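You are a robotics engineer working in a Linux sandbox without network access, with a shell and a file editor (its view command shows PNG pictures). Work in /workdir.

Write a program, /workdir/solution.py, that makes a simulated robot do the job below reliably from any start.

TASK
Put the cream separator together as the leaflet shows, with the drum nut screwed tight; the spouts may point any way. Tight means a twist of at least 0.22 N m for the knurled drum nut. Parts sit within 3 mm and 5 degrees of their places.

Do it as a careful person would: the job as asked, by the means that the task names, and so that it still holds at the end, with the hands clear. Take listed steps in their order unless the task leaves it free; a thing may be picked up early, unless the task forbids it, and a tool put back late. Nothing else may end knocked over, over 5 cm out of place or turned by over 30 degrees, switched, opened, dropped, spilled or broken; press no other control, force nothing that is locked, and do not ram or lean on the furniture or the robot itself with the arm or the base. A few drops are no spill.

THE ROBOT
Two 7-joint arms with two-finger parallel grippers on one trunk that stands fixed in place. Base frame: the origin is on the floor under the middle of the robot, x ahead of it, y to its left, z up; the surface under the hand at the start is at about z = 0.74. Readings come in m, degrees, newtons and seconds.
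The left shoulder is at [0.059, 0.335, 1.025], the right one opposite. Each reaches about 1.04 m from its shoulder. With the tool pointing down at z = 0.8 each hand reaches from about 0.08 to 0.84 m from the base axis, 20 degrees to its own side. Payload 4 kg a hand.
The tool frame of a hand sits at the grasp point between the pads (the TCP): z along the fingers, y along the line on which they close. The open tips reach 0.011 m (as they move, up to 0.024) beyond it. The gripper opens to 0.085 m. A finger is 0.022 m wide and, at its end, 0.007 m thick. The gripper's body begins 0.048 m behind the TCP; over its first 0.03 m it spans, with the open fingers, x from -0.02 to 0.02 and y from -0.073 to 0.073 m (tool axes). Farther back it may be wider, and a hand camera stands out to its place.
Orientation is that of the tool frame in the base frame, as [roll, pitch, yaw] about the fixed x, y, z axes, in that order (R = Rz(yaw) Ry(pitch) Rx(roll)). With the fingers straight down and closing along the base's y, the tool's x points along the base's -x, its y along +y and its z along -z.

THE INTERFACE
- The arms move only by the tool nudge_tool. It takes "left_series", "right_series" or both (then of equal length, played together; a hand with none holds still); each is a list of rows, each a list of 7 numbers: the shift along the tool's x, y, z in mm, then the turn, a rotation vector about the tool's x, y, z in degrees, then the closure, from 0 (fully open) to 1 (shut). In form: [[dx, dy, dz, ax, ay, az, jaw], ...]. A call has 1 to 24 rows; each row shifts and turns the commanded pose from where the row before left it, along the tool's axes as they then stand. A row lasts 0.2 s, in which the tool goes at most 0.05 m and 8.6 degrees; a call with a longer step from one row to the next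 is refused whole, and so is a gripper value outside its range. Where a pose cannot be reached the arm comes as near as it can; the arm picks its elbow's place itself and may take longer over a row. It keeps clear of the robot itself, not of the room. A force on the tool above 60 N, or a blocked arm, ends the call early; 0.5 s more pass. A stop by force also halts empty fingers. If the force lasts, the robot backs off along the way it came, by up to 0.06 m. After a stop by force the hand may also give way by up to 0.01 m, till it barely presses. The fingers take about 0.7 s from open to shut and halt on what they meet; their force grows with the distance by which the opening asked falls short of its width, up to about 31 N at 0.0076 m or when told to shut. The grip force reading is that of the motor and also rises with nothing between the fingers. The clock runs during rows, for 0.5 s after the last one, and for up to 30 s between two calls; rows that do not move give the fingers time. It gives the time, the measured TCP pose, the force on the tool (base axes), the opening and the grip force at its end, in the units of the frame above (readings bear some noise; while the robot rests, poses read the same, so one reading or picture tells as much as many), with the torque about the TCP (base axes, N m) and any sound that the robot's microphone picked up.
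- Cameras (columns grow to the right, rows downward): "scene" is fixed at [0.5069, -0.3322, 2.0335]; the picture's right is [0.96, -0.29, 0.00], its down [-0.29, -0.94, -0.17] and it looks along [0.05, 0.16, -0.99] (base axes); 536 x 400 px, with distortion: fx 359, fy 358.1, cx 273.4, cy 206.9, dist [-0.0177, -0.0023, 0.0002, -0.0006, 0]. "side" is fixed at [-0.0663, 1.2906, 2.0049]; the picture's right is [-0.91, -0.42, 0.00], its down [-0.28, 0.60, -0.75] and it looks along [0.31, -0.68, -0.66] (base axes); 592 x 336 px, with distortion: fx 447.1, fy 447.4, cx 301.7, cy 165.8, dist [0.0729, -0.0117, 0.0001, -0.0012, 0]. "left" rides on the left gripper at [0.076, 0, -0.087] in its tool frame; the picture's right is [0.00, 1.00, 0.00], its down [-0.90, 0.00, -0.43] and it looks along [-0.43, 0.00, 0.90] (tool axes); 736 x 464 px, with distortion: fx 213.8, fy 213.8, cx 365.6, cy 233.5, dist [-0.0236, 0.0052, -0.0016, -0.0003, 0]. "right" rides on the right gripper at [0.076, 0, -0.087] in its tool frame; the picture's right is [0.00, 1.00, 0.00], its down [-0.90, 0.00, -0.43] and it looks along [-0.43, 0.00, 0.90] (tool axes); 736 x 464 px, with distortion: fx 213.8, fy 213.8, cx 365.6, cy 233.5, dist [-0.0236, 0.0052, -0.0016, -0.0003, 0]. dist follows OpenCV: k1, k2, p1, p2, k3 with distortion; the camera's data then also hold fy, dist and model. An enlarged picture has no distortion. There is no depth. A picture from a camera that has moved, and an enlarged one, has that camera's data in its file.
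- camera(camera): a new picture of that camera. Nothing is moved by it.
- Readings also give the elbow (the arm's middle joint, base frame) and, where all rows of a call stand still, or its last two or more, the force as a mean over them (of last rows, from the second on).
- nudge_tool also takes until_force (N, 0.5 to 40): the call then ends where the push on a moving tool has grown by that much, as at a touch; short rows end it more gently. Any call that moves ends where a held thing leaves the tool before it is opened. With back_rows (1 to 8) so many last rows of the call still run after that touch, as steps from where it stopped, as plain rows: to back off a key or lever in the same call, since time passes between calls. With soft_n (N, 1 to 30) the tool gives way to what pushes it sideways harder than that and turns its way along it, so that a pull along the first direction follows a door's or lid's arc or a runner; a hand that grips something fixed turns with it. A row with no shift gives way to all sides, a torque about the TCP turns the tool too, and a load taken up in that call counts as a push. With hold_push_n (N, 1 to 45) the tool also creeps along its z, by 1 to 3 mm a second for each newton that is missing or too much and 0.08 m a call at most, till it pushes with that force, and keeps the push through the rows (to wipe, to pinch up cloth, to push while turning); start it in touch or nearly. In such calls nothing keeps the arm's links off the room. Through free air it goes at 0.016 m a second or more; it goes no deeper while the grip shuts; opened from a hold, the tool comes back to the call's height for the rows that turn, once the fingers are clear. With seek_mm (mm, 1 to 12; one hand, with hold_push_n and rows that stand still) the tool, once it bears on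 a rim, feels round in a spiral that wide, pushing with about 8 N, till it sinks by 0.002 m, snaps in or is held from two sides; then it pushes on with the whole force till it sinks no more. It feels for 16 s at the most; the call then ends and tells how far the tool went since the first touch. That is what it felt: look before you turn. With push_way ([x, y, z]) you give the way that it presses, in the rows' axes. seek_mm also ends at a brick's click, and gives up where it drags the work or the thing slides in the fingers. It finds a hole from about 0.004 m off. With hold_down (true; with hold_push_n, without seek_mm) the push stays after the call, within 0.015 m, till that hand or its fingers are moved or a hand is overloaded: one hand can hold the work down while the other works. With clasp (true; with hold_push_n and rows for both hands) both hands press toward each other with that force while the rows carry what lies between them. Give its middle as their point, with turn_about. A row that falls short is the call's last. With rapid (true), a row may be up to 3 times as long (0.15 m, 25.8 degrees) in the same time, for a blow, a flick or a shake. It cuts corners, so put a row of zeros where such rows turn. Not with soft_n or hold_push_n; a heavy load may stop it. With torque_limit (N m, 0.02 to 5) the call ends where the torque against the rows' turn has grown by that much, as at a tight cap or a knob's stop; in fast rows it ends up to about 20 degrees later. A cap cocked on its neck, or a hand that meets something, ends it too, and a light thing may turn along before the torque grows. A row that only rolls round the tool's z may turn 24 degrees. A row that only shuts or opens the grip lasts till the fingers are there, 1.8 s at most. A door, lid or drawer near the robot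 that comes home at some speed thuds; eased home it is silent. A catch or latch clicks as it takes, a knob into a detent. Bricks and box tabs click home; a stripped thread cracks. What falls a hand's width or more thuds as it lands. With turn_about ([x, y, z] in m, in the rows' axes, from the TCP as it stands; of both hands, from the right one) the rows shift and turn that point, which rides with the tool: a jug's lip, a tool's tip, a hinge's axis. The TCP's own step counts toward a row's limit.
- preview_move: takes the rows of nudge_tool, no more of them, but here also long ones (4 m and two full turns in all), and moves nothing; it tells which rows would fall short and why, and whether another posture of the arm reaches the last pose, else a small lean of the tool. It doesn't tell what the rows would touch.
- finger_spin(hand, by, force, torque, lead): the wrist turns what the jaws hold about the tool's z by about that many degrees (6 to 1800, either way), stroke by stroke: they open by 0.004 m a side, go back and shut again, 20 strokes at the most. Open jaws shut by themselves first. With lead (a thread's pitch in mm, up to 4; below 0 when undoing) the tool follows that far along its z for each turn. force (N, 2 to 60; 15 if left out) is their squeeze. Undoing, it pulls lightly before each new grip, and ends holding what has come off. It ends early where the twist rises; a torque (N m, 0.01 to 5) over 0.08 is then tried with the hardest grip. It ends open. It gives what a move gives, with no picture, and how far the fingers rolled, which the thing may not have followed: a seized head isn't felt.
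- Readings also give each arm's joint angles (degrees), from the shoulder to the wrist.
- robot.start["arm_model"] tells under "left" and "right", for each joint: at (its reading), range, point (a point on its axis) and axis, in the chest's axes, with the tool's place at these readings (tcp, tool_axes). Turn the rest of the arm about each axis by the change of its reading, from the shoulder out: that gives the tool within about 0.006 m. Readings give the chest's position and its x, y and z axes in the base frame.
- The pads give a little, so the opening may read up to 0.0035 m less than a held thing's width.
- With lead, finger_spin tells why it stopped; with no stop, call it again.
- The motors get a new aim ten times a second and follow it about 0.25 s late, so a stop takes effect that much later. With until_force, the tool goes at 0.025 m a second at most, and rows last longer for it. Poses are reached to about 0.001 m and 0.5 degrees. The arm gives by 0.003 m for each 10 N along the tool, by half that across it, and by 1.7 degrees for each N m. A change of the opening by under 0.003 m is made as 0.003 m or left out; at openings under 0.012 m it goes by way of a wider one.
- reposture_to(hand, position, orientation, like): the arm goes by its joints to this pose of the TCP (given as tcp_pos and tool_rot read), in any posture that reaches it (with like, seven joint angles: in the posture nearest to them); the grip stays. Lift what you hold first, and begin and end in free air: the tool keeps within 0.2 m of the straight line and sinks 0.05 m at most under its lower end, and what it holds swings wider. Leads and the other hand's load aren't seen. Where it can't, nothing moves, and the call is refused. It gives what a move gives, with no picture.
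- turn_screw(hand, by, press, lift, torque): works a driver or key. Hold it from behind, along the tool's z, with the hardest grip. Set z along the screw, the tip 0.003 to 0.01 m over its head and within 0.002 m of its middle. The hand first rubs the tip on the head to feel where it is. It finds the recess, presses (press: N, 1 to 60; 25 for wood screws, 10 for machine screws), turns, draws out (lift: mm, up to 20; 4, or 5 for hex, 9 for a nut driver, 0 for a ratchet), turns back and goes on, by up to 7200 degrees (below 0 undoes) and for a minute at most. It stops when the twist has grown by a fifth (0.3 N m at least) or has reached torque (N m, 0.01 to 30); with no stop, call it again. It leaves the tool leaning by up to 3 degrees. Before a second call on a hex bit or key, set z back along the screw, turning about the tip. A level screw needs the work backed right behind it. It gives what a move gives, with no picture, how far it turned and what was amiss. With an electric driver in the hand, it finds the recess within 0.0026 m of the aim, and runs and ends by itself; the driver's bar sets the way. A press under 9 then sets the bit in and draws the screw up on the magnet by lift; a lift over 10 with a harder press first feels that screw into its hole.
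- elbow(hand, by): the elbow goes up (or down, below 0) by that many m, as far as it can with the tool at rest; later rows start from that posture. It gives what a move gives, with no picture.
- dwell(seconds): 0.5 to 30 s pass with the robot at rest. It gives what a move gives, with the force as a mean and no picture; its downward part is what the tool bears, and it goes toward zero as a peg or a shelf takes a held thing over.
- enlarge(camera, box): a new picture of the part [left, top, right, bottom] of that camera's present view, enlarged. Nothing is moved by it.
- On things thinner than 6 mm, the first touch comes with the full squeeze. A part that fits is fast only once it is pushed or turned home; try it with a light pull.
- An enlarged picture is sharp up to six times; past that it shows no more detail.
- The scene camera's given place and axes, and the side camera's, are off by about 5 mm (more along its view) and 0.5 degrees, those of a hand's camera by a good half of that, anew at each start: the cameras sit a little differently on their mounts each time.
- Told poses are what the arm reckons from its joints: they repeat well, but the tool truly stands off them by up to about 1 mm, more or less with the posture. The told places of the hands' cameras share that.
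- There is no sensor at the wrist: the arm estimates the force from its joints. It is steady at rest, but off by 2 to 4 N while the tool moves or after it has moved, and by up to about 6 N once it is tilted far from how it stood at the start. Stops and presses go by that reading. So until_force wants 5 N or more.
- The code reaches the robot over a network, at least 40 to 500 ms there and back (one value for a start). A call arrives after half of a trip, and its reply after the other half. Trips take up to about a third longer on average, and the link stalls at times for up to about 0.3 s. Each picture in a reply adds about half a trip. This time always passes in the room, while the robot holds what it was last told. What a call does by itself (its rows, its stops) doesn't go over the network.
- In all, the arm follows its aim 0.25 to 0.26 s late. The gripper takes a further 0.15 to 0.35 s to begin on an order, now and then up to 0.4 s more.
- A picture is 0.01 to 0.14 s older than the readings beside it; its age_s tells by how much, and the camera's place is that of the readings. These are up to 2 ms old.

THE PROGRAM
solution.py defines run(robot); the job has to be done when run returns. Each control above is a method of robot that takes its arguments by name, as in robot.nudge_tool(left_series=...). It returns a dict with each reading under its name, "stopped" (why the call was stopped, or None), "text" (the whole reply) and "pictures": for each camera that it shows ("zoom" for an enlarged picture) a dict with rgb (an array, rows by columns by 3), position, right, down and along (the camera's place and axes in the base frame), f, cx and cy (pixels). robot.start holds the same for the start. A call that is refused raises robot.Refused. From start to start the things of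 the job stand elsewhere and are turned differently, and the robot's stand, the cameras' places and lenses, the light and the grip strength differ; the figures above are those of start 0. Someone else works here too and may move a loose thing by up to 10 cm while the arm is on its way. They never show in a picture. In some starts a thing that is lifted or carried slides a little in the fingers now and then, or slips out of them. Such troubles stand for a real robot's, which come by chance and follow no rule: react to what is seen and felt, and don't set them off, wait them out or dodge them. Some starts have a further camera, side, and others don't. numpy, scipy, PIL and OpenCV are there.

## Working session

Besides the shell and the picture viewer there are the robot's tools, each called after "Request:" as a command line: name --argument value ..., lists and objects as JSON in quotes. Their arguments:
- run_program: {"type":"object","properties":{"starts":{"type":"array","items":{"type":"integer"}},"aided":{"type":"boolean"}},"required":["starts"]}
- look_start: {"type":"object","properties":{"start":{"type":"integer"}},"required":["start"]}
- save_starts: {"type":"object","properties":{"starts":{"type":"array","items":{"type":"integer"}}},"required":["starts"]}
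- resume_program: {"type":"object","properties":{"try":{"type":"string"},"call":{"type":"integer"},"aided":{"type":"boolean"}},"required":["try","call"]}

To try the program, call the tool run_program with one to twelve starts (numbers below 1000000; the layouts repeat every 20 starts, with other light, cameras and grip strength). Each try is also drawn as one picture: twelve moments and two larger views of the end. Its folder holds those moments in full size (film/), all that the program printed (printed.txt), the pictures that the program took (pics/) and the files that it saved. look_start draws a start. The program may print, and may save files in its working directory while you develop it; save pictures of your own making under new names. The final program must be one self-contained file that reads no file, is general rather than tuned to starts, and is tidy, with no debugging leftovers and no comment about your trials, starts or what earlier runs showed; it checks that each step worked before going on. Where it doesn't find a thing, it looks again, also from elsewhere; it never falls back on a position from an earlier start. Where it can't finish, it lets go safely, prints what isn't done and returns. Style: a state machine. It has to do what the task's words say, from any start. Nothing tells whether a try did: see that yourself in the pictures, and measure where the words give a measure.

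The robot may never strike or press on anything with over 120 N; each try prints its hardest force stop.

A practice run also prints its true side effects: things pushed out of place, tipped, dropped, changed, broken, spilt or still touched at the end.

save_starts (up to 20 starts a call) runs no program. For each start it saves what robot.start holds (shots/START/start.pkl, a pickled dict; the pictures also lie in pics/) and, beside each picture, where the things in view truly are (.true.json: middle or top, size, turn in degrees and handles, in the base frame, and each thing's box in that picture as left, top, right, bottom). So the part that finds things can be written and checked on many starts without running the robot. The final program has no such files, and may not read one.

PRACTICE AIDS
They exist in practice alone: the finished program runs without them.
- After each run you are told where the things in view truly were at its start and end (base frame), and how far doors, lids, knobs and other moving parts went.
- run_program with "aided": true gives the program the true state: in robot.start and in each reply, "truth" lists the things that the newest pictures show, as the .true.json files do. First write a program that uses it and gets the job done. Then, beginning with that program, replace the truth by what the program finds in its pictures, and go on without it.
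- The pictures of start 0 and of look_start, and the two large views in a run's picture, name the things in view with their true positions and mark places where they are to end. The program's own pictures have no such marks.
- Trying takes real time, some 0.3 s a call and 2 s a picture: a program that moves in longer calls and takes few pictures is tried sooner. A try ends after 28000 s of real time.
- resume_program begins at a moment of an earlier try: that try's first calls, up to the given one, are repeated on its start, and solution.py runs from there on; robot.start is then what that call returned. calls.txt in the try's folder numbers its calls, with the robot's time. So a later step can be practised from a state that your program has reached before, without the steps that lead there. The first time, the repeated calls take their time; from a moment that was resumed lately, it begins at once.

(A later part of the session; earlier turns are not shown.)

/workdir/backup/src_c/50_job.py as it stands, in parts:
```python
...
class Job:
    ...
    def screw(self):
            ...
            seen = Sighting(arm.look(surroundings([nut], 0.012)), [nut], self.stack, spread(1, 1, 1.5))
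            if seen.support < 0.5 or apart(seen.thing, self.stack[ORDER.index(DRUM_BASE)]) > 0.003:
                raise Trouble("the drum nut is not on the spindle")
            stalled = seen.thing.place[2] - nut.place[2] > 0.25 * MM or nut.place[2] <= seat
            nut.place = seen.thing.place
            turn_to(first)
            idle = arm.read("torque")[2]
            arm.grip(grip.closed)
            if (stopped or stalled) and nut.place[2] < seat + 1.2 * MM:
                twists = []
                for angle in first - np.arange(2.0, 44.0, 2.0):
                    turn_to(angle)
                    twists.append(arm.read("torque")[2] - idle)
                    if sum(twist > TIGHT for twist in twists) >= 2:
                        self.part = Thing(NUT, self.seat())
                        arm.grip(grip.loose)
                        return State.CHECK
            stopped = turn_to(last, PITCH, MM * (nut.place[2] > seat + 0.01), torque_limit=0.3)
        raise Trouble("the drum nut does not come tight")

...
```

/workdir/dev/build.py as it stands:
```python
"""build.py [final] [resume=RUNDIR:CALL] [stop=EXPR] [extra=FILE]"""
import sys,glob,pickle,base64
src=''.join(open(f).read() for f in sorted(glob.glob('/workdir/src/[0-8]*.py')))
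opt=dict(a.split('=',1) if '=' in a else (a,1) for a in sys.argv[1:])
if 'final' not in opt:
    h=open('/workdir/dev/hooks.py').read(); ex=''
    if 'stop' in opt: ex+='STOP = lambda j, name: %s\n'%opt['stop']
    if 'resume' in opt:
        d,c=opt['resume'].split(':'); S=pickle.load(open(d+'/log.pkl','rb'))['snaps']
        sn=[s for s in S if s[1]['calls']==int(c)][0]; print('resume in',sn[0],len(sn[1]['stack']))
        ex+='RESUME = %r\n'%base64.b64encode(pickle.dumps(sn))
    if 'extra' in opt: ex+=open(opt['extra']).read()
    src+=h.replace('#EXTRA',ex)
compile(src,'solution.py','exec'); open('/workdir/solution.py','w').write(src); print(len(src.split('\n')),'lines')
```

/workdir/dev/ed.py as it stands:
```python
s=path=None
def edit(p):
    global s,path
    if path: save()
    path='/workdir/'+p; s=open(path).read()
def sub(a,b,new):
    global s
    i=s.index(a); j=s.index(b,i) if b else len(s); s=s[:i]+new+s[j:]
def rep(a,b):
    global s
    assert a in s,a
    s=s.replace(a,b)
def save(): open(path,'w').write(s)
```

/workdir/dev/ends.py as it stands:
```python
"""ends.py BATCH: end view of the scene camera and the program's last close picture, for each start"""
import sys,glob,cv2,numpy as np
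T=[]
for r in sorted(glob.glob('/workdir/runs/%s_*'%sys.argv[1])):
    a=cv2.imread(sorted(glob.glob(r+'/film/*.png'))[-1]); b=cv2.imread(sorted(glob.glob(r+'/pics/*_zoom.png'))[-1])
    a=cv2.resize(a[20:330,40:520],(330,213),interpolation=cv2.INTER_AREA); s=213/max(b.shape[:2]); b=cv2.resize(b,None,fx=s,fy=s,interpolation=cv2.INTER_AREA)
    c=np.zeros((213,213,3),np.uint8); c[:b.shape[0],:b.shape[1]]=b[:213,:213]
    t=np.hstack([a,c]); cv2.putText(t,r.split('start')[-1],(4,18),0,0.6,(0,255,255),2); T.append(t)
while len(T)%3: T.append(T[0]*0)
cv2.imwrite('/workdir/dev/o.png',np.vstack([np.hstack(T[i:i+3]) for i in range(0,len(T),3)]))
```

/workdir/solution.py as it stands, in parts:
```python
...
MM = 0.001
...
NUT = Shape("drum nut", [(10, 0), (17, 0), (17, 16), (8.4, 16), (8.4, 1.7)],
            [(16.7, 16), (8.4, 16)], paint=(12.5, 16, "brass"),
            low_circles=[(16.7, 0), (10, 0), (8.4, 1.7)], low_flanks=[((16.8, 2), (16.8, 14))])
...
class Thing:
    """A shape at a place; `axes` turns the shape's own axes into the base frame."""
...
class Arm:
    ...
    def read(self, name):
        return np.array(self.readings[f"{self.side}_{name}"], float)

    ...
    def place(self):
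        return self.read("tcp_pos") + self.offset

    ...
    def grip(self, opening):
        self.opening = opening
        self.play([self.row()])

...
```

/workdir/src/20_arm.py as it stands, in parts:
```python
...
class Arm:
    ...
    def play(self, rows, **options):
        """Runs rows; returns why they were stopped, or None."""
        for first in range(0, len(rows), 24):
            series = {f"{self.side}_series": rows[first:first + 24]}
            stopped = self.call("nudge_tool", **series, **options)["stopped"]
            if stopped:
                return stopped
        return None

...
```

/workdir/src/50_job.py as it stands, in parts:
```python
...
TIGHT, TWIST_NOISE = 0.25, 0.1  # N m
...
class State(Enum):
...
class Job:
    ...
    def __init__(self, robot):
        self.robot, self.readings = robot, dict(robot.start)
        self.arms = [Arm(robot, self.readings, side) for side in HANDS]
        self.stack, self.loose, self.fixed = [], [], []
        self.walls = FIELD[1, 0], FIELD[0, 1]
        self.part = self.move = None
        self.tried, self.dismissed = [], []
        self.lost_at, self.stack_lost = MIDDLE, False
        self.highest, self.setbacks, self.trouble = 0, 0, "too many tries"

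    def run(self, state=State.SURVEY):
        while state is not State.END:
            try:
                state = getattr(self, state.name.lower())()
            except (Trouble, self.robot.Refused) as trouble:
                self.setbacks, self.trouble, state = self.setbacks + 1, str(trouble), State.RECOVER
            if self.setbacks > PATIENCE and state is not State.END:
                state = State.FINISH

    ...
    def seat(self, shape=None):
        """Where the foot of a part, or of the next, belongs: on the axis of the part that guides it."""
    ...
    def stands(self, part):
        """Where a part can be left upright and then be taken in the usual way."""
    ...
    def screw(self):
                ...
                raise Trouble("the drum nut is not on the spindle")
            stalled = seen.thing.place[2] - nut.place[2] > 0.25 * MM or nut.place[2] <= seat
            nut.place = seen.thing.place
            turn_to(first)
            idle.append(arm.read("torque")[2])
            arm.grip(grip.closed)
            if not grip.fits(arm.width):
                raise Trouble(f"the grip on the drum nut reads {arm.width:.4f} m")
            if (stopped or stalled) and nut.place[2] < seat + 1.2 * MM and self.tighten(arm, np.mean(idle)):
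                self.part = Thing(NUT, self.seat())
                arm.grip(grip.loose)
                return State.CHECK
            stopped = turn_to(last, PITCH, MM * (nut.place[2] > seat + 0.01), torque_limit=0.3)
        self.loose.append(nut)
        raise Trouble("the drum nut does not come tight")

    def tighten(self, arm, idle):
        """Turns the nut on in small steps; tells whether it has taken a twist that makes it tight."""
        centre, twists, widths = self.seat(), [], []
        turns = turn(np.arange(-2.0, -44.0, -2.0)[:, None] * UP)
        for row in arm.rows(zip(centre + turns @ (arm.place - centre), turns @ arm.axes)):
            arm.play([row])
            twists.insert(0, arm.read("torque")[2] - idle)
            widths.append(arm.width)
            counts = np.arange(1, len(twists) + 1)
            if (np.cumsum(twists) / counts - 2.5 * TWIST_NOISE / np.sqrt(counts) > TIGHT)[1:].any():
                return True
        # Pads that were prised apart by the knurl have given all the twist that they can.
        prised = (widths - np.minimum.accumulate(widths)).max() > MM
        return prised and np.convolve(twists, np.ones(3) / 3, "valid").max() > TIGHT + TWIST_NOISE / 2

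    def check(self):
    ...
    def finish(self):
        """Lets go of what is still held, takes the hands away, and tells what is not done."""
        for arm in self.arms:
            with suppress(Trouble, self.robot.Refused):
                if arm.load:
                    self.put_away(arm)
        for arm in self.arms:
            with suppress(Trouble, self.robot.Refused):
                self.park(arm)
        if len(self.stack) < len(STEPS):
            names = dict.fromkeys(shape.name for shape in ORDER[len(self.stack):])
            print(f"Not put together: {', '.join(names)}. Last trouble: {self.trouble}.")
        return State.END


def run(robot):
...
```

```bash
cd /workdir && cat > /tmp/e.py <<'E'
exec(open('dev/ed.py').read())
edit('src/50_job.py')
rep('''                self.setbacks, self.trouble, state = self.setbacks + 1, str(trouble), State.RECOVER
''','''                self.setbacks, self.trouble, state = self.setbacks + 1, str(trouble), State.RECOVER
                print(f"Setback at {self.readings['t']:.0f} s: {trouble}.")
''')
rep('''            if (stopped or stalled) and nut.place[2] < seat + 1.2 * MM and self.tighten(arm, np.mean(idle)):
                self.part = Thing(NUT, self.seat())
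                arm.grip(grip.loose)
                return State.CHECK
''','''            if (stopped or stalled) and nut.place[2] < seat + 1.2 * MM:
                self.twist = self.tighten(arm, np.mean(idle))
                if self.twist > TIGHT:
                    self.part = Thing(NUT, self.seat())
                    arm.grip(grip.loose)
                    return State.CHECK
''')
rep('''        """Turns the nut on in small steps; tells whether it has taken a twist that makes it tight."""''',
    '''        """Turns the nut on in small steps till it is tight; gives the twist that it has surely taken."""''')
rep('''            if (np.cumsum(twists) / counts - 2.5 * TWIST_NOISE / np.sqrt(counts) > TIGHT)[1:].any():
                return True
''','''            twist = (np.cumsum(twists) / counts - 2.5 * TWIST_NOISE / np.sqrt(counts))[1:].max(initial=0.0)
            if twist > TIGHT:
                return twist
''')
rep('''        return prised and np.convolve(twists, np.ones(3) / 3, "valid").max() > TIGHT + TWIST_NOISE / 2
''','''        return np.convolve(twists, np.ones(3) / 3, "valid").max() - TWIST_NOISE / 2 if prised else 0.0
''')
rep('''        self.highest, self.setbacks, self.trouble = 0, 0, "too many tries"
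''','''        self.highest, self.setbacks, self.trouble = 0, 0, "too many tries"
        self.twist = 0.0
''')
rep('''            print(f"Not put together: {', '.join(names)}. Last trouble: {self.trouble}.")
''','''            print(f"Not put together: {', '.join(names)}. Last trouble: {self.trouble}.")
        else:
            print(f"The separator is put together; the drum nut took at least {self.twist:.2f} N m.")
''')
rep('''        """Lets go of what is still held, takes the hands away, and tells what is not done."""''',
    '''        """Lets go of what is still held, takes the hands away, and tells how the job stands."""''')
save()
E
python3 /tmp/e.py; awk 'length>111{print FILENAME": "FNR": "$0}' src/*.py; rm -rf backup/src_m && cp -r src backup/src_m && python3 dev/build.py final && cp solution.py backup/final_m.py
```

```text
2416 lines
```

Request:
run_program --starts '[212,213,214,215,216,217,218,219,220,221,222,223]'

```text
start 212: the program ran to its end; ended at 1001 s after 494 calls; force stops 0; side effects: none; picture: runs/073_start212/film.png
truly, at the start (base frame, m): separator motor base middle [0.532, -0.275, 0.796], turned 3.0 degrees; drum base middle [0.384, -0.088, 0.787], turned -95.0 degrees; brass distributor middle [0.487, -0.134, 0.768], turned -91.0 degrees; cone disc middle [0.385, 0.191, 0.771], turned -84.0 degrees; cone disc middle [0.394, 0.104, 0.771], turned -84.0 degrees; cone disc middle [0.403, 0.016, 0.771], turned -84.0 degrees; cone disc middle [0.473, 0.2, 0.771], turned -84.0 degrees; cone disc middle [0.481, 0.113, 0.771], turned -84.0 degrees; cone disc middle [0.49, 0.025, 0.771], turned -84.0 degrees; cone disc middle [0.56, 0.209, 0.771], turned -84.0 degrees; cone disc middle [0.569, 0.122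, 0.771], turned -84.0 degrees; blue parting cone middle [0.578, 0.034, 0.776], turned -84.0 degrees; drum hood middle [0.38, -0.269, 0.774], turned 98.0 degrees; white skim spout middle [0.398, -0.627, 0.756], turned -32.0 degrees; yellow cream spout middle [0.625, -0.465, 0.756], turned 91.0 degrees; float chamber middle [0.59, -0.643, 0.774], turned -89.0 degrees
truly, at the end (base frame, m): separator motor base middle [0.532, -0.275, 0.796], turned 3.0 degrees; drum base middle [0.532, -0.275, 0.875], turned -91.0 degrees; brass distributor middle [0.533, -0.275, 0.869], turned -119.0 degrees; cone disc middle [0.532, -0.275, 0.879], turned -88.0 degrees; cone disc middle [0.533, -0.275, 0.867], turned -90.0 degrees; cone disc middle [0.533, -0.275, 0.856], turned -88.0 degrees; cone disc middle [0.533, -0.274, 0.871], turned -120.0 degrees; cone disc middle [0.532, -0.274, 0.86], turned -88.0 degrees; cone disc middle [0.533, -0.274, 0.852], turned -87.0 degrees; cone disc middle [0.532, -0.274, 0.875], turned -124.0 degrees; cone disc middle [0.533, -0.275, 0.864], turned -87.0 degrees; blue parting cone middle [0.532, -0.275, 0.888], turned -90.0 degrees; drum hood middle [0.532, -0.275, 0.875], turned 88.0 degrees; white skim spout middle [0.512, -0.296, 0.862], turned -46.0 degrees; yellow cream spout middle [0.55, -0.291, 0.888], turned 46.0 degrees; float chamber middle [0.532, -0.275, 0.932], turned -89.0 degrees
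Setback at 851 s: the right arm did not get where it was sent: stopped in row 13 (right hand): the held thing left the tool; the commanded pose is now the measured one.
Setback at 914 s: the right arm did not get where it was sent: stopped in row 7 (right hand): the held thing left the tool; the commanded pose is now the measured one.
The separator is put together; the drum nut took at least 0.40 N m.

start 213: the program ran to its end; ended at 978 s after 448 calls; force stops 0; side effects: none; picture: runs/073_start213/film.png
truly, at the start (base frame, m): separator motor base middle [0.535, -0.103, 0.796], turned -89.0 degrees; drum base middle [0.36, 0.055, 0.787], turned -90.0 degrees; brass distributor middle [0.376, -0.039, 0.768], turned 152.0 degrees; cone disc middle [0.364, 0.34, 0.771], turned -95.0 degrees; cone disc middle [0.357, 0.253, 0.771], turned -95.0 degrees; cone disc middle [0.35, 0.165, 0.771], turned -95.0 degrees; cone disc middle [0.452, 0.333, 0.771], turned -95.0 degrees; cone disc middle [0.445, 0.246, 0.771], turned -95.0 degrees; cone disc middle [0.438, 0.158, 0.771], turned -95.0 degrees; cone disc middle [0.539, 0.326, 0.771], turned -95.0 degrees; cone disc middle [0.532, 0.238, 0.771], turned -95.0 degrees; blue parting cone middle [0.525, 0.151, 0.776], turned -95.0 degrees; drum hood middle [0.359, -0.139, 0.774], turned 23.0 degrees; white skim spout middle [0.38, -0.411, 0.756], turned -177.0 degrees; yellow cream spout middle [0.659, -0.271, 0.756], turned 90.0 degrees; float chamber middle [0.531, -0.462, 0.774], turned -89.0 degrees
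truly, at the end (base frame, m): separator motor base middle [0.535, -0.103, 0.796], turned -89.0 degrees; drum base middle [0.535, -0.103, 0.875], turned -93.0 degrees; brass distributor middle [0.535, -0.102, 0.869], turned 142.0 degrees; cone disc middle [0.535, -0.103, 0.879], turned -114.0 degrees; cone disc middle [0.535, -0.103, 0.867], turned -95.0 degrees; cone disc middle [0.535, -0.102, 0.856], turned -93.0 degrees; cone disc middle [0.535, -0.103, 0.875], turned -98.0 degrees; cone disc middle [0.534, -0.103, 0.864], turned -98.0 degrees; cone disc middle [0.535, -0.103, 0.852], turned -101.0 degrees; cone disc middle [0.535, -0.103, 0.871], turned -98.0 degrees; cone disc middle [0.534, -0.102, 0.86], turned -105.0 degrees; blue parting cone middle [0.535, -0.103, 0.888], turned -96.0 degrees; drum hood middle [0.535, -0.103, 0.875], turned 18.0 degrees; white skim spout middle [0.535, -0.071, 0.862], turned -180.0 degrees; yellow cream spout middle [0.558, -0.099, 0.888], turned 100.0 degrees; float chamber middle [0.535, -0.103, 0.932], turned -90.0 degrees
The separator is put together; the drum nut took at least 0.39 N m.

start 214: the program ran to its end; ended at 828 s after 444 calls; force stops 0; side effects: none; picture: runs/073_start214/film.png
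truly, at the start (base frame, m): separator motor base middle [0.48, -0.2, 0.796], turned -90.0 degrees; drum base middle [0.287, -0.073, 0.787], turned 11.0 degrees; brass distributor middle [0.38, -0.337, 0.768], turned 52.0 degrees; cone disc middle [0.298, 0.219, 0.771], turned -78.0 degrees; cone disc middle [0.316, 0.133, 0.771], turned -78.0 degrees; cone disc middle [0.335, 0.047, 0.771], turned -78.0 degrees; cone disc middle [0.384, 0.237, 0.771], turned -78.0 degrees; cone disc middle [0.402, 0.151, 0.771], turned -78.0 degrees; cone disc middle [0.421, 0.065, 0.771], turned -78.0 degrees; cone disc middle [0.47, 0.256, 0.771], turned -78.0 degrees; cone disc middle [0.488, 0.169, 0.771], turned -78.0 degrees; blue parting cone middle [0.507, 0.083, 0.776], turned -78.0 degrees; drum hood middle [0.324, -0.217, 0.774], turned 36.0 degrees; white skim spout middle [0.291, -0.545, 0.756], turned -17.0 degrees; yellow cream spout middle [0.53, -0.423, 0.756], turned 98.0 degrees; float chamber middle [0.49, -0.59, 0.774], turned -89.0 degrees
truly, at the end (base frame, m): separator motor base middle [0.48, -0.2, 0.796], turned -90.0 degrees; drum base middle [0.48, -0.2, 0.875], turned -4.0 degrees; brass distributor middle [0.48, -0.199, 0.869], turned 44.0 degrees; cone disc middle [0.48, -0.199, 0.879], turned -91.0 degrees; cone disc middle [0.481, -0.199, 0.867], turned -85.0 degrees; cone disc middle [0.48, -0.198, 0.856], turned -82.0 degrees; cone disc middle [0.48, -0.199, 0.871], turned -84.0 degrees; cone disc middle [0.48, -0.199, 0.86], turned -83.0 degrees; cone disc middle [0.481, -0.198, 0.852], turned -82.0 degrees; cone disc middle [0.481, -0.199, 0.875], turned -94.0 degrees; cone disc middle [0.481, -0.199, 0.864], turned -83.0 degrees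; blue parting cone middle [0.479, -0.2, 0.888], turned -84.0 degrees; drum hood middle [0.48, -0.2, 0.875], turned 18.0 degrees; white skim spout middle [0.464, -0.226, 0.862], turned -30.0 degrees; yellow cream spout middle [0.502, -0.197, 0.888], turned 97.0 degrees; float chamber middle [0.48, -0.2, 0.932], turned -85.0 degrees
The separator is put together; the drum nut took at least 0.29 N m.

start 215: the program ran to its end; ended at 939 s after 489 calls; force stops 0; side effects: none; picture: runs/073_start215/film.png
truly, at the start (base frame, m): separator motor base middle [0.763, -0.317, 0.796], turned -97.0 degrees; drum base middle [0.28, -0.08, 0.787], turned -78.0 degrees; brass distributor middle [0.417, -0.221, 0.768], turned 85.0 degrees; cone disc middle [0.325, 0.251, 0.771], turned -104.0 degrees; cone disc middle [0.305, 0.166, 0.771], turned -104.0 degrees; cone disc middle [0.284, 0.08, 0.771], turned -104.0 degrees; cone disc middle [0.411, 0.23, 0.771], turned -104.0 degrees; cone disc middle [0.39, 0.145, 0.771], turned -104.0 degrees; cone disc middle [0.369, 0.059, 0.771], turned -104.0 degrees; cone disc middle [0.496, 0.209, 0.771], turned -104.0 degrees; cone disc middle [0.475, 0.124, 0.771], turned -104.0 degrees; blue parting cone middle [0.455, 0.039, 0.776], turned -104.0 degrees; drum hood middle [0.307, -0.192, 0.774], turned -77.0 degrees; white skim spout middle [0.31, -0.537, 0.756], turned -8.0 degrees; yellow cream spout middle [0.506, -0.455, 0.756], turned 88.0 degrees; float chamber middle [0.537, -0.633, 0.774], turned -51.0 degrees
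truly, at the end (base frame, m): separator motor base middle [0.763, -0.317, 0.796], turned -97.0 degrees; drum base middle [0.763, -0.317, 0.875], turned -11.0 degrees; brass distributor middle [0.763, -0.318, 0.869], turned 155.0 degrees; cone disc middle [0.763, -0.319, 0.879], turned -133.0 degrees; cone disc middle [0.763, -0.318, 0.875], turned -138.0 degrees; cone disc middle [0.763, -0.319, 0.867], turned -115.0 degrees; cone disc middle [0.763, -0.319, 0.871], turned -132.0 degrees; cone disc middle [0.763, -0.318, 0.864], turned -136.0 degrees; cone disc middle [0.763, -0.318, 0.856], turned -110.0 degrees; cone disc middle [0.763, -0.318, 0.86], turned -122.0 degrees; cone disc middle [0.762, -0.318, 0.852], turned -121.0 degrees; blue parting cone middle [0.763, -0.318, 0.888], turned -125.0 degrees; drum hood middle [0.763, -0.318, 0.875], turned -51.0 degrees; white skim spout middle [0.742, -0.339, 0.862], turned -46.0 degrees; yellow cream spout middle [0.779, -0.334, 0.888], turned 43.0 degrees; float chamber middle [0.764, -0.318, 0.932], turned -52.0 degrees
Setback at 91 s: the drum base is not where it was.
The separator is put together; the drum nut took at least 0.38 N m.

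start 216: the program ran to its end; ended at 891 s after 469 calls; force stops 0; side effects: none; picture: runs/073_start216/film.png
truly, at the start (base frame, m): separator motor base middle [0.47, -0.239, 0.796], turned -93.0 degrees; drum base middle [0.301, -0.045, 0.787], turned -72.0 degrees; brass distributor middle [0.3, -0.15, 0.768], turned -90.0 degrees; cone disc middle [0.396, 0.273, 0.771], turned -100.0 degrees; cone disc middle [0.381, 0.186, 0.771], turned -100.0 degrees; cone disc middle [0.366, 0.1, 0.771], turned -100.0 degrees; cone disc middle [0.482, 0.258, 0.771], turned -100.0 degrees; cone disc middle [0.468, 0.172, 0.771], turned -100.0 degrees; cone disc middle [0.453, 0.085, 0.771], turned -100.0 degrees; cone disc middle [0.569, 0.244, 0.771], turned -100.0 degrees; cone disc middle [0.554, 0.157, 0.771], turned -100.0 degrees; blue parting cone middle [0.54, 0.07, 0.776], turned -100.0 degrees; drum hood middle [0.31, -0.291, 0.774], turned -45.0 degrees; white skim spout middle [0.32, -0.465, 0.756], turned -3.0 degrees; yellow cream spout middle [0.696, -0.317, 0.756], turned -22.0 degrees; float chamber middle [0.485, -0.548, 0.774], turned -89.0 degrees
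truly, at the end (base frame, m): separator motor base middle [0.47, -0.239, 0.796], turned -93.0 degrees; drum base middle [0.47, -0.239, 0.875], turned -97.0 degrees; brass distributor middle [0.471, -0.239, 0.869], turned -95.0 degrees; cone disc middle [0.471, -0.24, 0.879], turned -129.0 degrees; cone disc middle [0.472, -0.24, 0.867], turned -105.0 degrees; cone disc middle [0.472, -0.24, 0.856], turned -105.0 degrees; cone disc middle [0.472, -0.24, 0.875], turned -152.0 degrees; cone disc middle [0.472, -0.24, 0.864], turned -107.0 degrees; cone disc middle [0.471, -0.24, 0.852], turned -108.0 degrees; cone disc middle [0.472, -0.24, 0.871], turned -100.0 degrees; cone disc middle [0.472, -0.24, 0.86], turned -100.0 degrees; blue parting cone middle [0.471, -0.24, 0.888], turned -102.0 degrees; drum hood middle [0.471, -0.239, 0.875], turned -47.0 degrees; white skim spout middle [0.469, -0.27, 0.862], turned -1.0 degrees; yellow cream spout middle [0.462, -0.26, 0.888], turned -20.0 degrees; float chamber middle [0.47, -0.24, 0.932], turned -90.0 degrees
Setback at 802 s: the bowl is not where it was.
The separator is put together; the drum nut took at least 0.31 N m.

start 217: the program ran to its end; ended at 943 s after 445 calls; force stops 0; side effects: none; picture: runs/073_start217/film.png
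truly, at the start (base frame, m): separator motor base middle [0.48, -0.2, 0.796], turned -90.0 degrees; drum base middle [0.317, -0.048, 0.787], turned -108.0 degrees; brass distributor middle [0.282, -0.148, 0.768], turned -93.0 degrees; cone disc middle [0.282, 0.244, 0.771], turned -89.0 degrees; cone disc middle [0.283, 0.156, 0.771], turned -89.0 degrees; cone disc middle [0.284, 0.068, 0.771], turned -89.0 degrees; cone disc middle [0.37, 0.245, 0.771], turned -89.0 degrees; cone disc middle [0.371, 0.157, 0.771], turned -89.0 degrees; cone disc middle [0.372, 0.069, 0.771], turned -89.0 degrees; cone disc middle [0.458, 0.246, 0.771], turned -89.0 degrees; cone disc middle [0.459, 0.158, 0.771], turned -89.0 degrees; blue parting cone middle [0.46, 0.07, 0.776], turned -89.0 degrees; drum hood middle [0.292, -0.234, 0.774], turned 5.0 degrees; white skim spout middle [0.341, -0.484, 0.756], turned 170.0 degrees; yellow cream spout middle [0.539, -0.427, 0.756], turned 179.0 degrees; float chamber middle [0.542, -0.607, 0.774], turned 90.0 degrees
truly, at the end (base frame, m): separator motor base middle [0.48, -0.2, 0.796], turned -90.0 degrees; drum base middle [0.48, -0.2, 0.875], turned -94.0 degrees; brass distributor middle [0.481, -0.2, 0.869], turned -99.0 degrees; cone disc middle [0.48, -0.2, 0.879], turned -108.0 degrees; cone disc middle [0.48, -0.2, 0.867], turned -111.0 degrees; cone disc middle [0.48, -0.199, 0.856], turned -103.0 degrees; cone disc middle [0.48, -0.2, 0.875], turned -98.0 degrees; cone disc middle [0.48, -0.199, 0.864], turned -98.0 degrees; cone disc middle [0.481, -0.199, 0.852], turned -97.0 degrees; cone disc middle [0.48, -0.2, 0.871], turned -102.0 degrees; cone disc middle [0.481, -0.2, 0.86], turned -95.0 degrees; blue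 parting cone middle [0.48, -0.201, 0.888], turned -95.0 degrees; drum hood middle [0.48, -0.2, 0.875], turned 0.0 degrees; white skim spout middle [0.485, -0.169, 0.862], turned 171.0 degrees; yellow cream spout middle [0.481, -0.177, 0.888], turned 176.0 degrees; float chamber middle [0.48, -0.201, 0.932], turned 101.0 degrees
Setback at 98 s: the drum base is not where it was.
The separator is put together; the drum nut took at least 0.30 N m.

start 218: the program ran to its end; ended at 969 s after 507 calls; force stops 0; side effects: none; picture: runs/073_start218/film.png
truly, at the start (base frame, m): separator motor base middle [0.768, -0.138, 0.796], turned 19.0 degrees; drum base middle [0.353, 0.019, 0.787], turned -102.0 degrees; brass distributor middle [0.36, -0.163, 0.768], turned 126.0 degrees; cone disc middle [0.373, 0.348, 0.771], turned -100.0 degrees; cone disc middle [0.357, 0.261, 0.771], turned -100.0 degrees; cone disc middle [0.342, 0.175, 0.771], turned -100.0 degrees; cone disc middle [0.459, 0.332, 0.771], turned -100.0 degrees; cone disc middle [0.444, 0.246, 0.771], turned -100.0 degrees; cone disc middle [0.428, 0.159, 0.771], turned -100.0 degrees; cone disc middle [0.546, 0.317, 0.771], turned -100.0 degrees; cone disc middle [0.53, 0.23, 0.771], turned -100.0 degrees; blue parting cone middle [0.515, 0.143, 0.776], turned -100.0 degrees; drum hood middle [0.516, -0.192, 0.774], turned 6.0 degrees; white skim spout middle [0.377, -0.474, 0.756], turned -2.0 degrees; yellow cream spout middle [0.592, -0.356, 0.756], turned 88.0 degrees; float chamber middle [0.547, -0.52, 0.774], turned -102.0 degrees
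truly, at the end (base frame, m): separator motor base middle [0.768, -0.138, 0.796], turned 19.0 degrees; drum base middle [0.768, -0.138, 0.875], turned -75.0 degrees; brass distributor middle [0.767, -0.137, 0.869], turned 159.0 degrees; cone disc middle [0.767, -0.138, 0.879], turned -128.0 degrees; cone disc middle [0.766, -0.138, 0.875], turned -112.0 degrees; cone disc middle [0.767, -0.137, 0.867], turned -115.0 degrees; cone disc middle [0.767, -0.138, 0.871], turned -104.0 degrees; cone disc middle [0.767, -0.138, 0.86], turned -113.0 degrees; cone disc middle [0.767, -0.137, 0.856], turned -90.0 degrees; cone disc middle [0.767, -0.137, 0.864], turned -101.0 degrees; cone disc middle [0.767, -0.137, 0.852], turned -113.0 degrees; blue parting cone middle [0.768, -0.137, 0.888], turned -102.0 degrees; drum hood middle [0.768, -0.138, 0.875], turned 52.0 degrees; white skim spout middle [0.768, -0.168, 0.862], turned -3.0 degrees; yellow cream spout middle [0.788, -0.149, 0.888], turned 61.0 degrees; float chamber middle [0.767, -0.138, 0.932], turned -103.0 degrees
The separator is put together; the drum nut took at least 0.36 N m.

start 219: the program ran to its end; ended at 884 s after 405 calls; force stops 0; side effects: none; picture: runs/073_start219/film.png
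truly, at the start (base frame, m): separator motor base middle [0.527, -0.165, 0.796], turned -167.0 degrees; drum base middle [0.378, 0.048, 0.787], turned -84.0 degrees; brass distributor middle [0.327, -0.058, 0.768], turned 0.0 degrees; cone disc middle [0.372, 0.338, 0.771], turned -90.0 degrees; cone disc middle [0.372, 0.25, 0.771], turned -90.0 degrees; cone disc middle [0.372, 0.162, 0.771], turned -90.0 degrees; cone disc middle [0.46, 0.338, 0.771], turned -90.0 degrees; cone disc middle [0.46, 0.25, 0.771], turned -90.0 degrees; cone disc middle [0.46, 0.162, 0.771], turned -90.0 degrees; cone disc middle [0.548, 0.338, 0.771], turned -90.0 degrees; cone disc middle [0.548, 0.25, 0.771], turned -90.0 degrees; blue parting cone middle [0.548, 0.162, 0.776], turned -90.0 degrees; drum hood middle [0.325, -0.243, 0.774], turned 15.0 degrees; white skim spout middle [0.337, -0.507, 0.756], turned -30.0 degrees; yellow cream spout middle [0.784, -0.157, 0.756], turned 136.0 degrees; float chamber middle [0.554, -0.512, 0.774], turned -81.0 degrees
truly, at the end (base frame, m): separator motor base middle [0.527, -0.165, 0.796], turned -167.0 degrees; drum base middle [0.527, -0.165, 0.875], turned -81.0 degrees; brass distributor middle [0.527, -0.164, 0.869], turned -4.0 degrees; cone disc middle [0.528, -0.165, 0.879], turned -109.0 degrees; cone disc middle [0.529, -0.165, 0.867], turned -96.0 degrees; cone disc middle [0.528, -0.164, 0.856], turned -97.0 degrees; cone disc middle [0.528, -0.164, 0.875], turned -94.0 degrees; cone disc middle [0.528, -0.164, 0.864], turned -106.0 degrees; cone disc middle [0.527, -0.164, 0.852], turned -96.0 degrees; cone disc middle [0.528, -0.164, 0.871], turned -67.0 degrees; cone disc middle [0.528, -0.164, 0.86], turned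 -94.0 degrees; blue parting cone middle [0.528, -0.165, 0.888], turned -93.0 degrees; drum hood middle [0.527, -0.165, 0.875], turned 12.0 degrees; white skim spout middle [0.546, -0.189, 0.862], turned 37.0 degrees; yellow cream spout middle [0.548, -0.154, 0.888], turned 117.0 degrees; float chamber middle [0.527, -0.165, 0.932], turned -83.0 degrees
The separator is put together; the drum nut took at least 0.30 N m.

start 220: the program ran to its end; ended at 895 s after 478 calls; force stops 0; side effects: none; picture: runs/073_start220/film.png
truly, at the start (base frame, m): separator motor base middle [0.581, -0.125, 0.796], turned -93.0 degrees; drum base middle [0.384, 0.034, 0.787], turned -67.0 degrees; brass distributor middle [0.514, 0.076, 0.768], turned 81.0 degrees; cone disc middle [0.375, 0.357, 0.771], turned -76.0 degrees; cone disc middle [0.396, 0.272, 0.771], turned -76.0 degrees; cone disc middle [0.417, 0.186, 0.771], turned -76.0 degrees; cone disc middle [0.461, 0.378, 0.771], turned -76.0 degrees; cone disc middle [0.481, 0.292, 0.771], turned -76.0 degrees; cone disc middle [0.502, 0.207, 0.771], turned -76.0 degrees; cone disc middle [0.546, 0.399, 0.771], turned -76.0 degrees; cone disc middle [0.567, 0.313, 0.771], turned -76.0 degrees; blue parting cone middle [0.588, 0.228, 0.776], turned -76.0 degrees; drum hood middle [0.37, -0.082, 0.774], turned -92.0 degrees; white skim spout middle [0.408, -0.544, 0.756], turned -18.0 degrees; yellow cream spout middle [0.643, -0.301, 0.756], turned 93.0 degrees; float chamber middle [0.613, -0.483, 0.774], turned -90.0 degrees
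truly, at the end (base frame, m): separator motor base middle [0.581, -0.125, 0.796], turned -93.0 degrees; drum base middle [0.581, -0.125, 0.875], turned -97.0 degrees; brass distributor middle [0.581, -0.125, 0.869], turned 77.0 degrees; cone disc middle [0.581, -0.125, 0.875], turned -92.0 degrees; cone disc middle [0.58, -0.125, 0.864], turned -91.0 degrees; cone disc middle [0.581, -0.125, 0.856], turned -78.0 degrees; cone disc middle [0.58, -0.124, 0.871], turned -66.0 degrees; cone disc middle [0.58, -0.124, 0.86], turned -81.0 degrees; cone disc middle [0.58, -0.124, 0.852], turned -75.0 degrees; cone disc middle [0.58, -0.125, 0.879], turned -74.0 degrees; cone disc middle [0.58, -0.125, 0.867], turned -79.0 degrees; blue parting cone middle [0.58, -0.125, 0.888], turned -80.0 degrees; drum hood middle [0.581, -0.126, 0.875], turned -105.0 degrees; white skim spout middle [0.61, -0.135, 0.862], turned 73.0 degrees; yellow cream spout middle [0.603, -0.134, 0.888], turned 72.0 degrees; float chamber middle [0.581, -0.126, 0.932], turned -90.0 degrees
The separator is put together; the drum nut took at least 0.33 N m.

start 221: the program ran to its end; ended at 910 s after 435 calls; force stops 0; side effects: none; picture: runs/073_start221/film.png
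truly, at the start (base frame, m): separator motor base middle [0.53, -0.05, 0.796], turned -90.0 degrees; drum base middle [0.419, 0.115, 0.787], turned 30.0 degrees; brass distributor middle [0.396, -0.216, 0.768], turned 97.0 degrees; cone disc middle [0.412, 0.431, 0.771], turned -84.0 degrees; cone disc middle [0.421, 0.343, 0.771], turned -84.0 degrees; cone disc middle [0.43, 0.256, 0.771], turned -84.0 degrees; cone disc middle [0.5, 0.44, 0.771], turned -84.0 degrees; cone disc middle [0.509, 0.352, 0.771], turned -84.0 degrees; cone disc middle [0.517, 0.264, 0.771], turned -84.0 degrees; cone disc middle [0.587, 0.448, 0.771], turned -84.0 degrees; cone disc middle [0.596, 0.361, 0.771], turned -84.0 degrees; blue parting cone middle [0.605, 0.273, 0.776], turned -84.0 degrees; drum hood middle [0.36, -0.008, 0.774], turned 179.0 degrees; white skim spout middle [0.337, -0.379, 0.756], turned 174.0 degrees; yellow cream spout middle [0.642, -0.275, 0.756], turned 74.0 degrees; float chamber middle [0.524, -0.483, 0.774], turned -55.0 degrees
truly, at the end (base frame, m): separator motor base middle [0.53, -0.05, 0.796], turned -90.0 degrees; drum base middle [0.53, -0.05, 0.875], turned -4.0 degrees; brass distributor middle [0.531, -0.05, 0.869], turned 93.0 degrees; cone disc middle [0.531, -0.051, 0.875], turned -89.0 degrees; cone disc middle [0.531, -0.051, 0.864], turned -88.0 degrees; cone disc middle [0.532, -0.051, 0.856], turned -88.0 degrees; cone disc middle [0.531, -0.051, 0.871], turned -103.0 degrees; cone disc middle [0.531, -0.05, 0.86], turned -89.0 degrees; cone disc middle [0.532, -0.05, 0.852], turned -88.0 degrees; cone disc middle [0.531, -0.051, 0.879], turned -99.0 degrees; cone disc middle [0.531, -0.051, 0.867], turned -92.0 degrees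; blue parting cone middle [0.531, -0.05, 0.888], turned -88.0 degrees; drum hood middle [0.53, -0.051, 0.875], turned 176.0 degrees; white skim spout middle [0.525, -0.02, 0.862], turned -171.0 degrees; yellow cream spout middle [0.549, -0.063, 0.888], turned 53.0 degrees; float chamber middle [0.53, -0.05, 0.932], turned -47.0 degrees
The separator is put together; the drum nut took at least 0.26 N m.

start 222: the program ran to its end; ended at 874 s after 412 calls; force stops 0; side effects: none; picture: runs/073_start222/film.png
truly, at the start (base frame, m): separator motor base middle [0.58, -0.15, 0.796], turned -90.0 degrees; drum base middle [0.377, -0.012, 0.787], turned -94.0 degrees; brass distributor middle [0.407, -0.098, 0.768], turned -92.0 degrees; cone disc middle [0.436, 0.281, 0.771], turned -61.0 degrees; cone disc middle [0.479, 0.204, 0.771], turned -61.0 degrees; cone disc middle [0.522, 0.127, 0.771], turned -61.0 degrees; cone disc middle [0.513, 0.323, 0.771], turned -61.0 degrees; cone disc middle [0.556, 0.247, 0.771], turned -61.0 degrees; cone disc middle [0.599, 0.17, 0.771], turned -61.0 degrees; cone disc middle [0.59, 0.366, 0.771], turned -61.0 degrees; cone disc middle [0.633, 0.289, 0.771], turned -61.0 degrees; blue parting cone middle [0.675, 0.212, 0.776], turned -61.0 degrees; drum hood middle [0.39, -0.225, 0.774], turned 105.0 degrees; white skim spout middle [0.399, -0.388, 0.756], turned 175.0 degrees; yellow cream spout middle [0.596, -0.33, 0.756], turned 91.0 degrees; float chamber middle [0.602, -0.482, 0.774], turned -95.0 degrees
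truly, at the end (base frame, m): separator motor base middle [0.58, -0.15, 0.796], turned -90.0 degrees; drum base middle [0.58, -0.15, 0.875], turned -94.0 degrees; brass distributor middle [0.58, -0.149, 0.869], turned -92.0 degrees; cone disc middle [0.58, -0.149, 0.871], turned -61.0 degrees; cone disc middle [0.581, -0.149, 0.86], turned -67.0 degrees; cone disc middle [0.581, -0.15, 0.852], turned -64.0 degrees; cone disc middle [0.58, -0.149, 0.875], turned -68.0 degrees; cone disc middle [0.58, -0.149, 0.864], turned -62.0 degrees; cone disc middle [0.58, -0.149, 0.856], turned -79.0 degrees; cone disc middle [0.58, -0.149, 0.879], turned -63.0 degrees; cone disc middle [0.58, -0.15, 0.867], turned -88.0 degrees; blue parting cone middle [0.581, -0.149, 0.888], turned -79.0 degrees; drum hood middle [0.581, -0.15, 0.875], turned 97.0 degrees; white skim spout middle [0.582, -0.118, 0.862], turned 175.0 degrees; yellow cream spout middle [0.6, -0.138, 0.888], turned 118.0 degrees; float chamber middle [0.58, -0.149, 0.932], turned -93.0 degrees
The separator is put together; the drum nut took at least 0.26 N m.

start 223: the program ran to its end; ended at 865 s after 419 calls; force stops 0; side effects: none; picture: runs/073_start223/film.png
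truly, at the start (base frame, m): separator motor base middle [0.613, -0.205, 0.796], turned -5.0 degrees; drum base middle [0.444, -0.022, 0.787], turned -97.0 degrees; brass distributor middle [0.596, -0.38, 0.768], turned 150.0 degrees; cone disc middle [0.421, 0.282, 0.771], turned -86.0 degrees; cone disc middle [0.427, 0.194, 0.771], turned -86.0 degrees; cone disc middle [0.433, 0.106, 0.771], turned -86.0 degrees; cone disc middle [0.509, 0.288, 0.771], turned -86.0 degrees; cone disc middle [0.515, 0.2, 0.771], turned -86.0 degrees; cone disc middle [0.521, 0.112, 0.771], turned -86.0 degrees; cone disc middle [0.597, 0.294, 0.771], turned -86.0 degrees; cone disc middle [0.603, 0.206, 0.771], turned -86.0 degrees; blue parting cone middle [0.609, 0.118, 0.776], turned -86.0 degrees; drum hood middle [0.387, -0.281, 0.774], turned 107.0 degrees; white skim spout middle [0.393, -0.54, 0.756], turned 147.0 degrees; yellow cream spout middle [0.856, -0.594, 0.756], turned 34.0 degrees; float chamber middle [0.593, -0.643, 0.774], turned 102.0 degrees
truly, at the end (base frame, m): separator motor base middle [0.613, -0.205, 0.796], turned -5.0 degrees; drum base middle [0.613, -0.205, 0.875], turned -99.0 degrees; brass distributor middle [0.614, -0.205, 0.869], turned 145.0 degrees; cone disc middle [0.614, -0.205, 0.879], turned -119.0 degrees; cone disc middle [0.614, -0.205, 0.867], turned -91.0 degrees; cone disc middle [0.615, -0.205, 0.856], turned -84.0 degrees; cone disc middle [0.614, -0.205, 0.875], turned -104.0 degrees; cone disc middle [0.614, -0.205, 0.864], turned -101.0 degrees; cone disc middle [0.614, -0.205, 0.852], turned -90.0 degrees; cone disc middle [0.614, -0.205, 0.871], turned -79.0 degrees; cone disc middle [0.615, -0.205, 0.86],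 turned -96.0 degrees; blue parting cone middle [0.614, -0.205, 0.888], turned -92.0 degrees; drum hood middle [0.613, -0.205, 0.875], turned 103.0 degrees; white skim spout middle [0.598, -0.179, 0.862], turned -151.0 degrees; yellow cream spout middle [0.626, -0.226, 0.888], turned 33.0 degrees; float chamber middle [0.612, -0.205, 0.932], turned 99.0 degrees
The separator is put together; the drum nut took at least 0.30 N m.
```

```bash
cd /workdir && python3 dev/ends.py 073; awk '$2>820 && $2<935' runs/073_start212/calls.txt | tr '\n' ';' | sed 's/nudge_tool/n/g; s/ s / /g' | cut -c1-1500; ls runs/073_start212/pics | grep png | tail -32 | tr '\n' ' '
```

```text
406 820.4 n;407 821.6 n;408 821.8 enlarge;409 822.1 enlarge;410 824.5 n;411 824.6 enlarge;412 826.7 n;413 826.9 enlarge;414 829.8 n;415 831.2 n;416 832.3 n;417 832.5 enlarge;418 839.2 n;419 840.9 n;420 841.0 enlarge;421 843.3 n;422 843.4 enlarge;423 846.3 n;424 847.7 n;425 851.0 n;426 851.1 enlarge;427 852.9 n;428 854.4 n;429 857.5 n;430 857.7 enlarge;431 865.0 n;432 870.6 n;433 870.7 enlarge;434 873.2 n;435 873.3 enlarge;436 875.0 n;437 875.2 enlarge;438 876.6 n;439 878.1 n;440 882.2 n;441 882.4 enlarge;442 885.2 n;443 886.9 n;444 888.0 n;445 892.8 n;446 899.5 n;447 904.1 n;448 904.3 enlarge;449 906.8 n;450 907.0 enlarge;451 908.1 n;452 909.9 n;453 912.1 n;454 914.1 n;455 914.2 enlarge;456 916.0 n;457 917.5 n;458 921.6 n;459 923.5 elbow;460 923.6 enlarge;461 931.8 n;462 932.8 n;
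431_zoom.png 434_zoom.png 436_zoom.png 440_zoom.png 446_zoom.png 448_zoom.png 453_zoom.png 454_zoom.png 457_zoom.png 459_zoom.png 463_zoom.png 466_zoom.png 468_zoom.png 472_zoom.png 476_zoom.png 480_zoom.png 482_zoom.png 484_zoom.png 488_zoom.png 495_zoom.png 497_zoom.png 502_zoom.png 508_zoom.png 512_zoom.png 514_zoom.png 516_zoom.png 520_zoom.png 528_zoom.png 530_zoom.png 536_zoom.png 538_zoom.png 542_zoom.png 
```

View /workdir/dev/o.png

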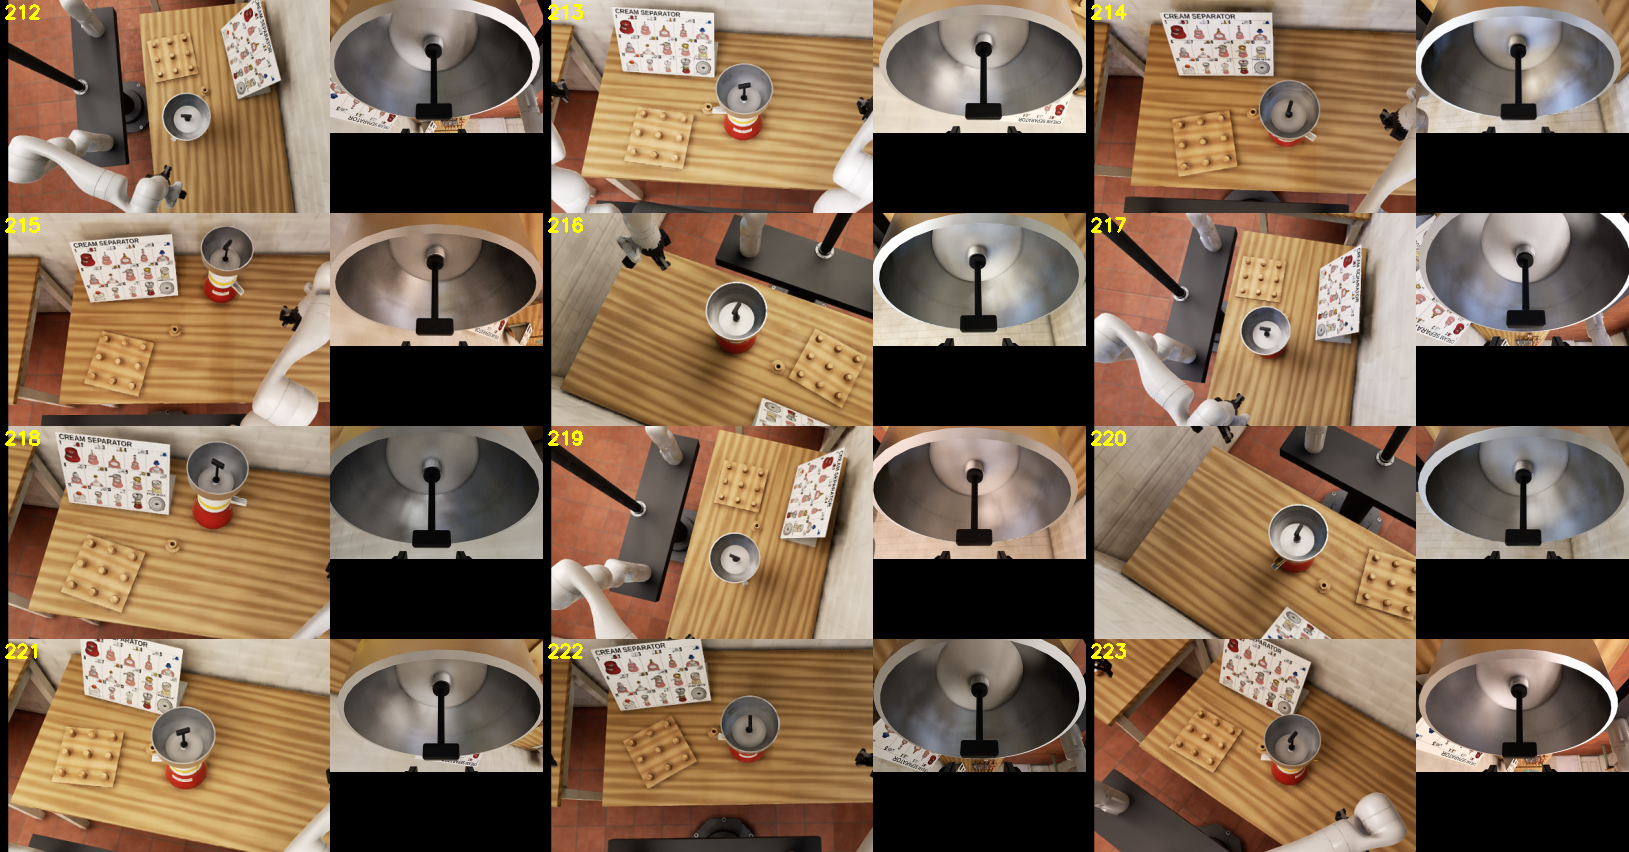

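```bash
cd /workdir && cat > dev/mont.py <<'E'
import sys,cv2,numpy as np
r=sys.argv[1]; T=[]
for n in sys.argv[2:]:
    b=cv2.resize(cv2.imread(f'/workdir/runs/{r}/pics/{n}_zoom.png'),(330,208),interpolation=cv2.INTER_AREA); cv2.putText(b,n,(4,18),0,0.6,(0,255,255),2); T.append(b)
while len(T)%4: T.append(T[0]*0)
cv2.imwrite('/workdir/dev/o.png',np.vstack([np.hstack(T[i:i+4]) for i in range(0,len(T),4)]))
E
python3 dev/mont.py 073_start212 457 459 463 466 468 472 476 480 482 488 495 497 502 508 512 514
```

```text
(no output)
```

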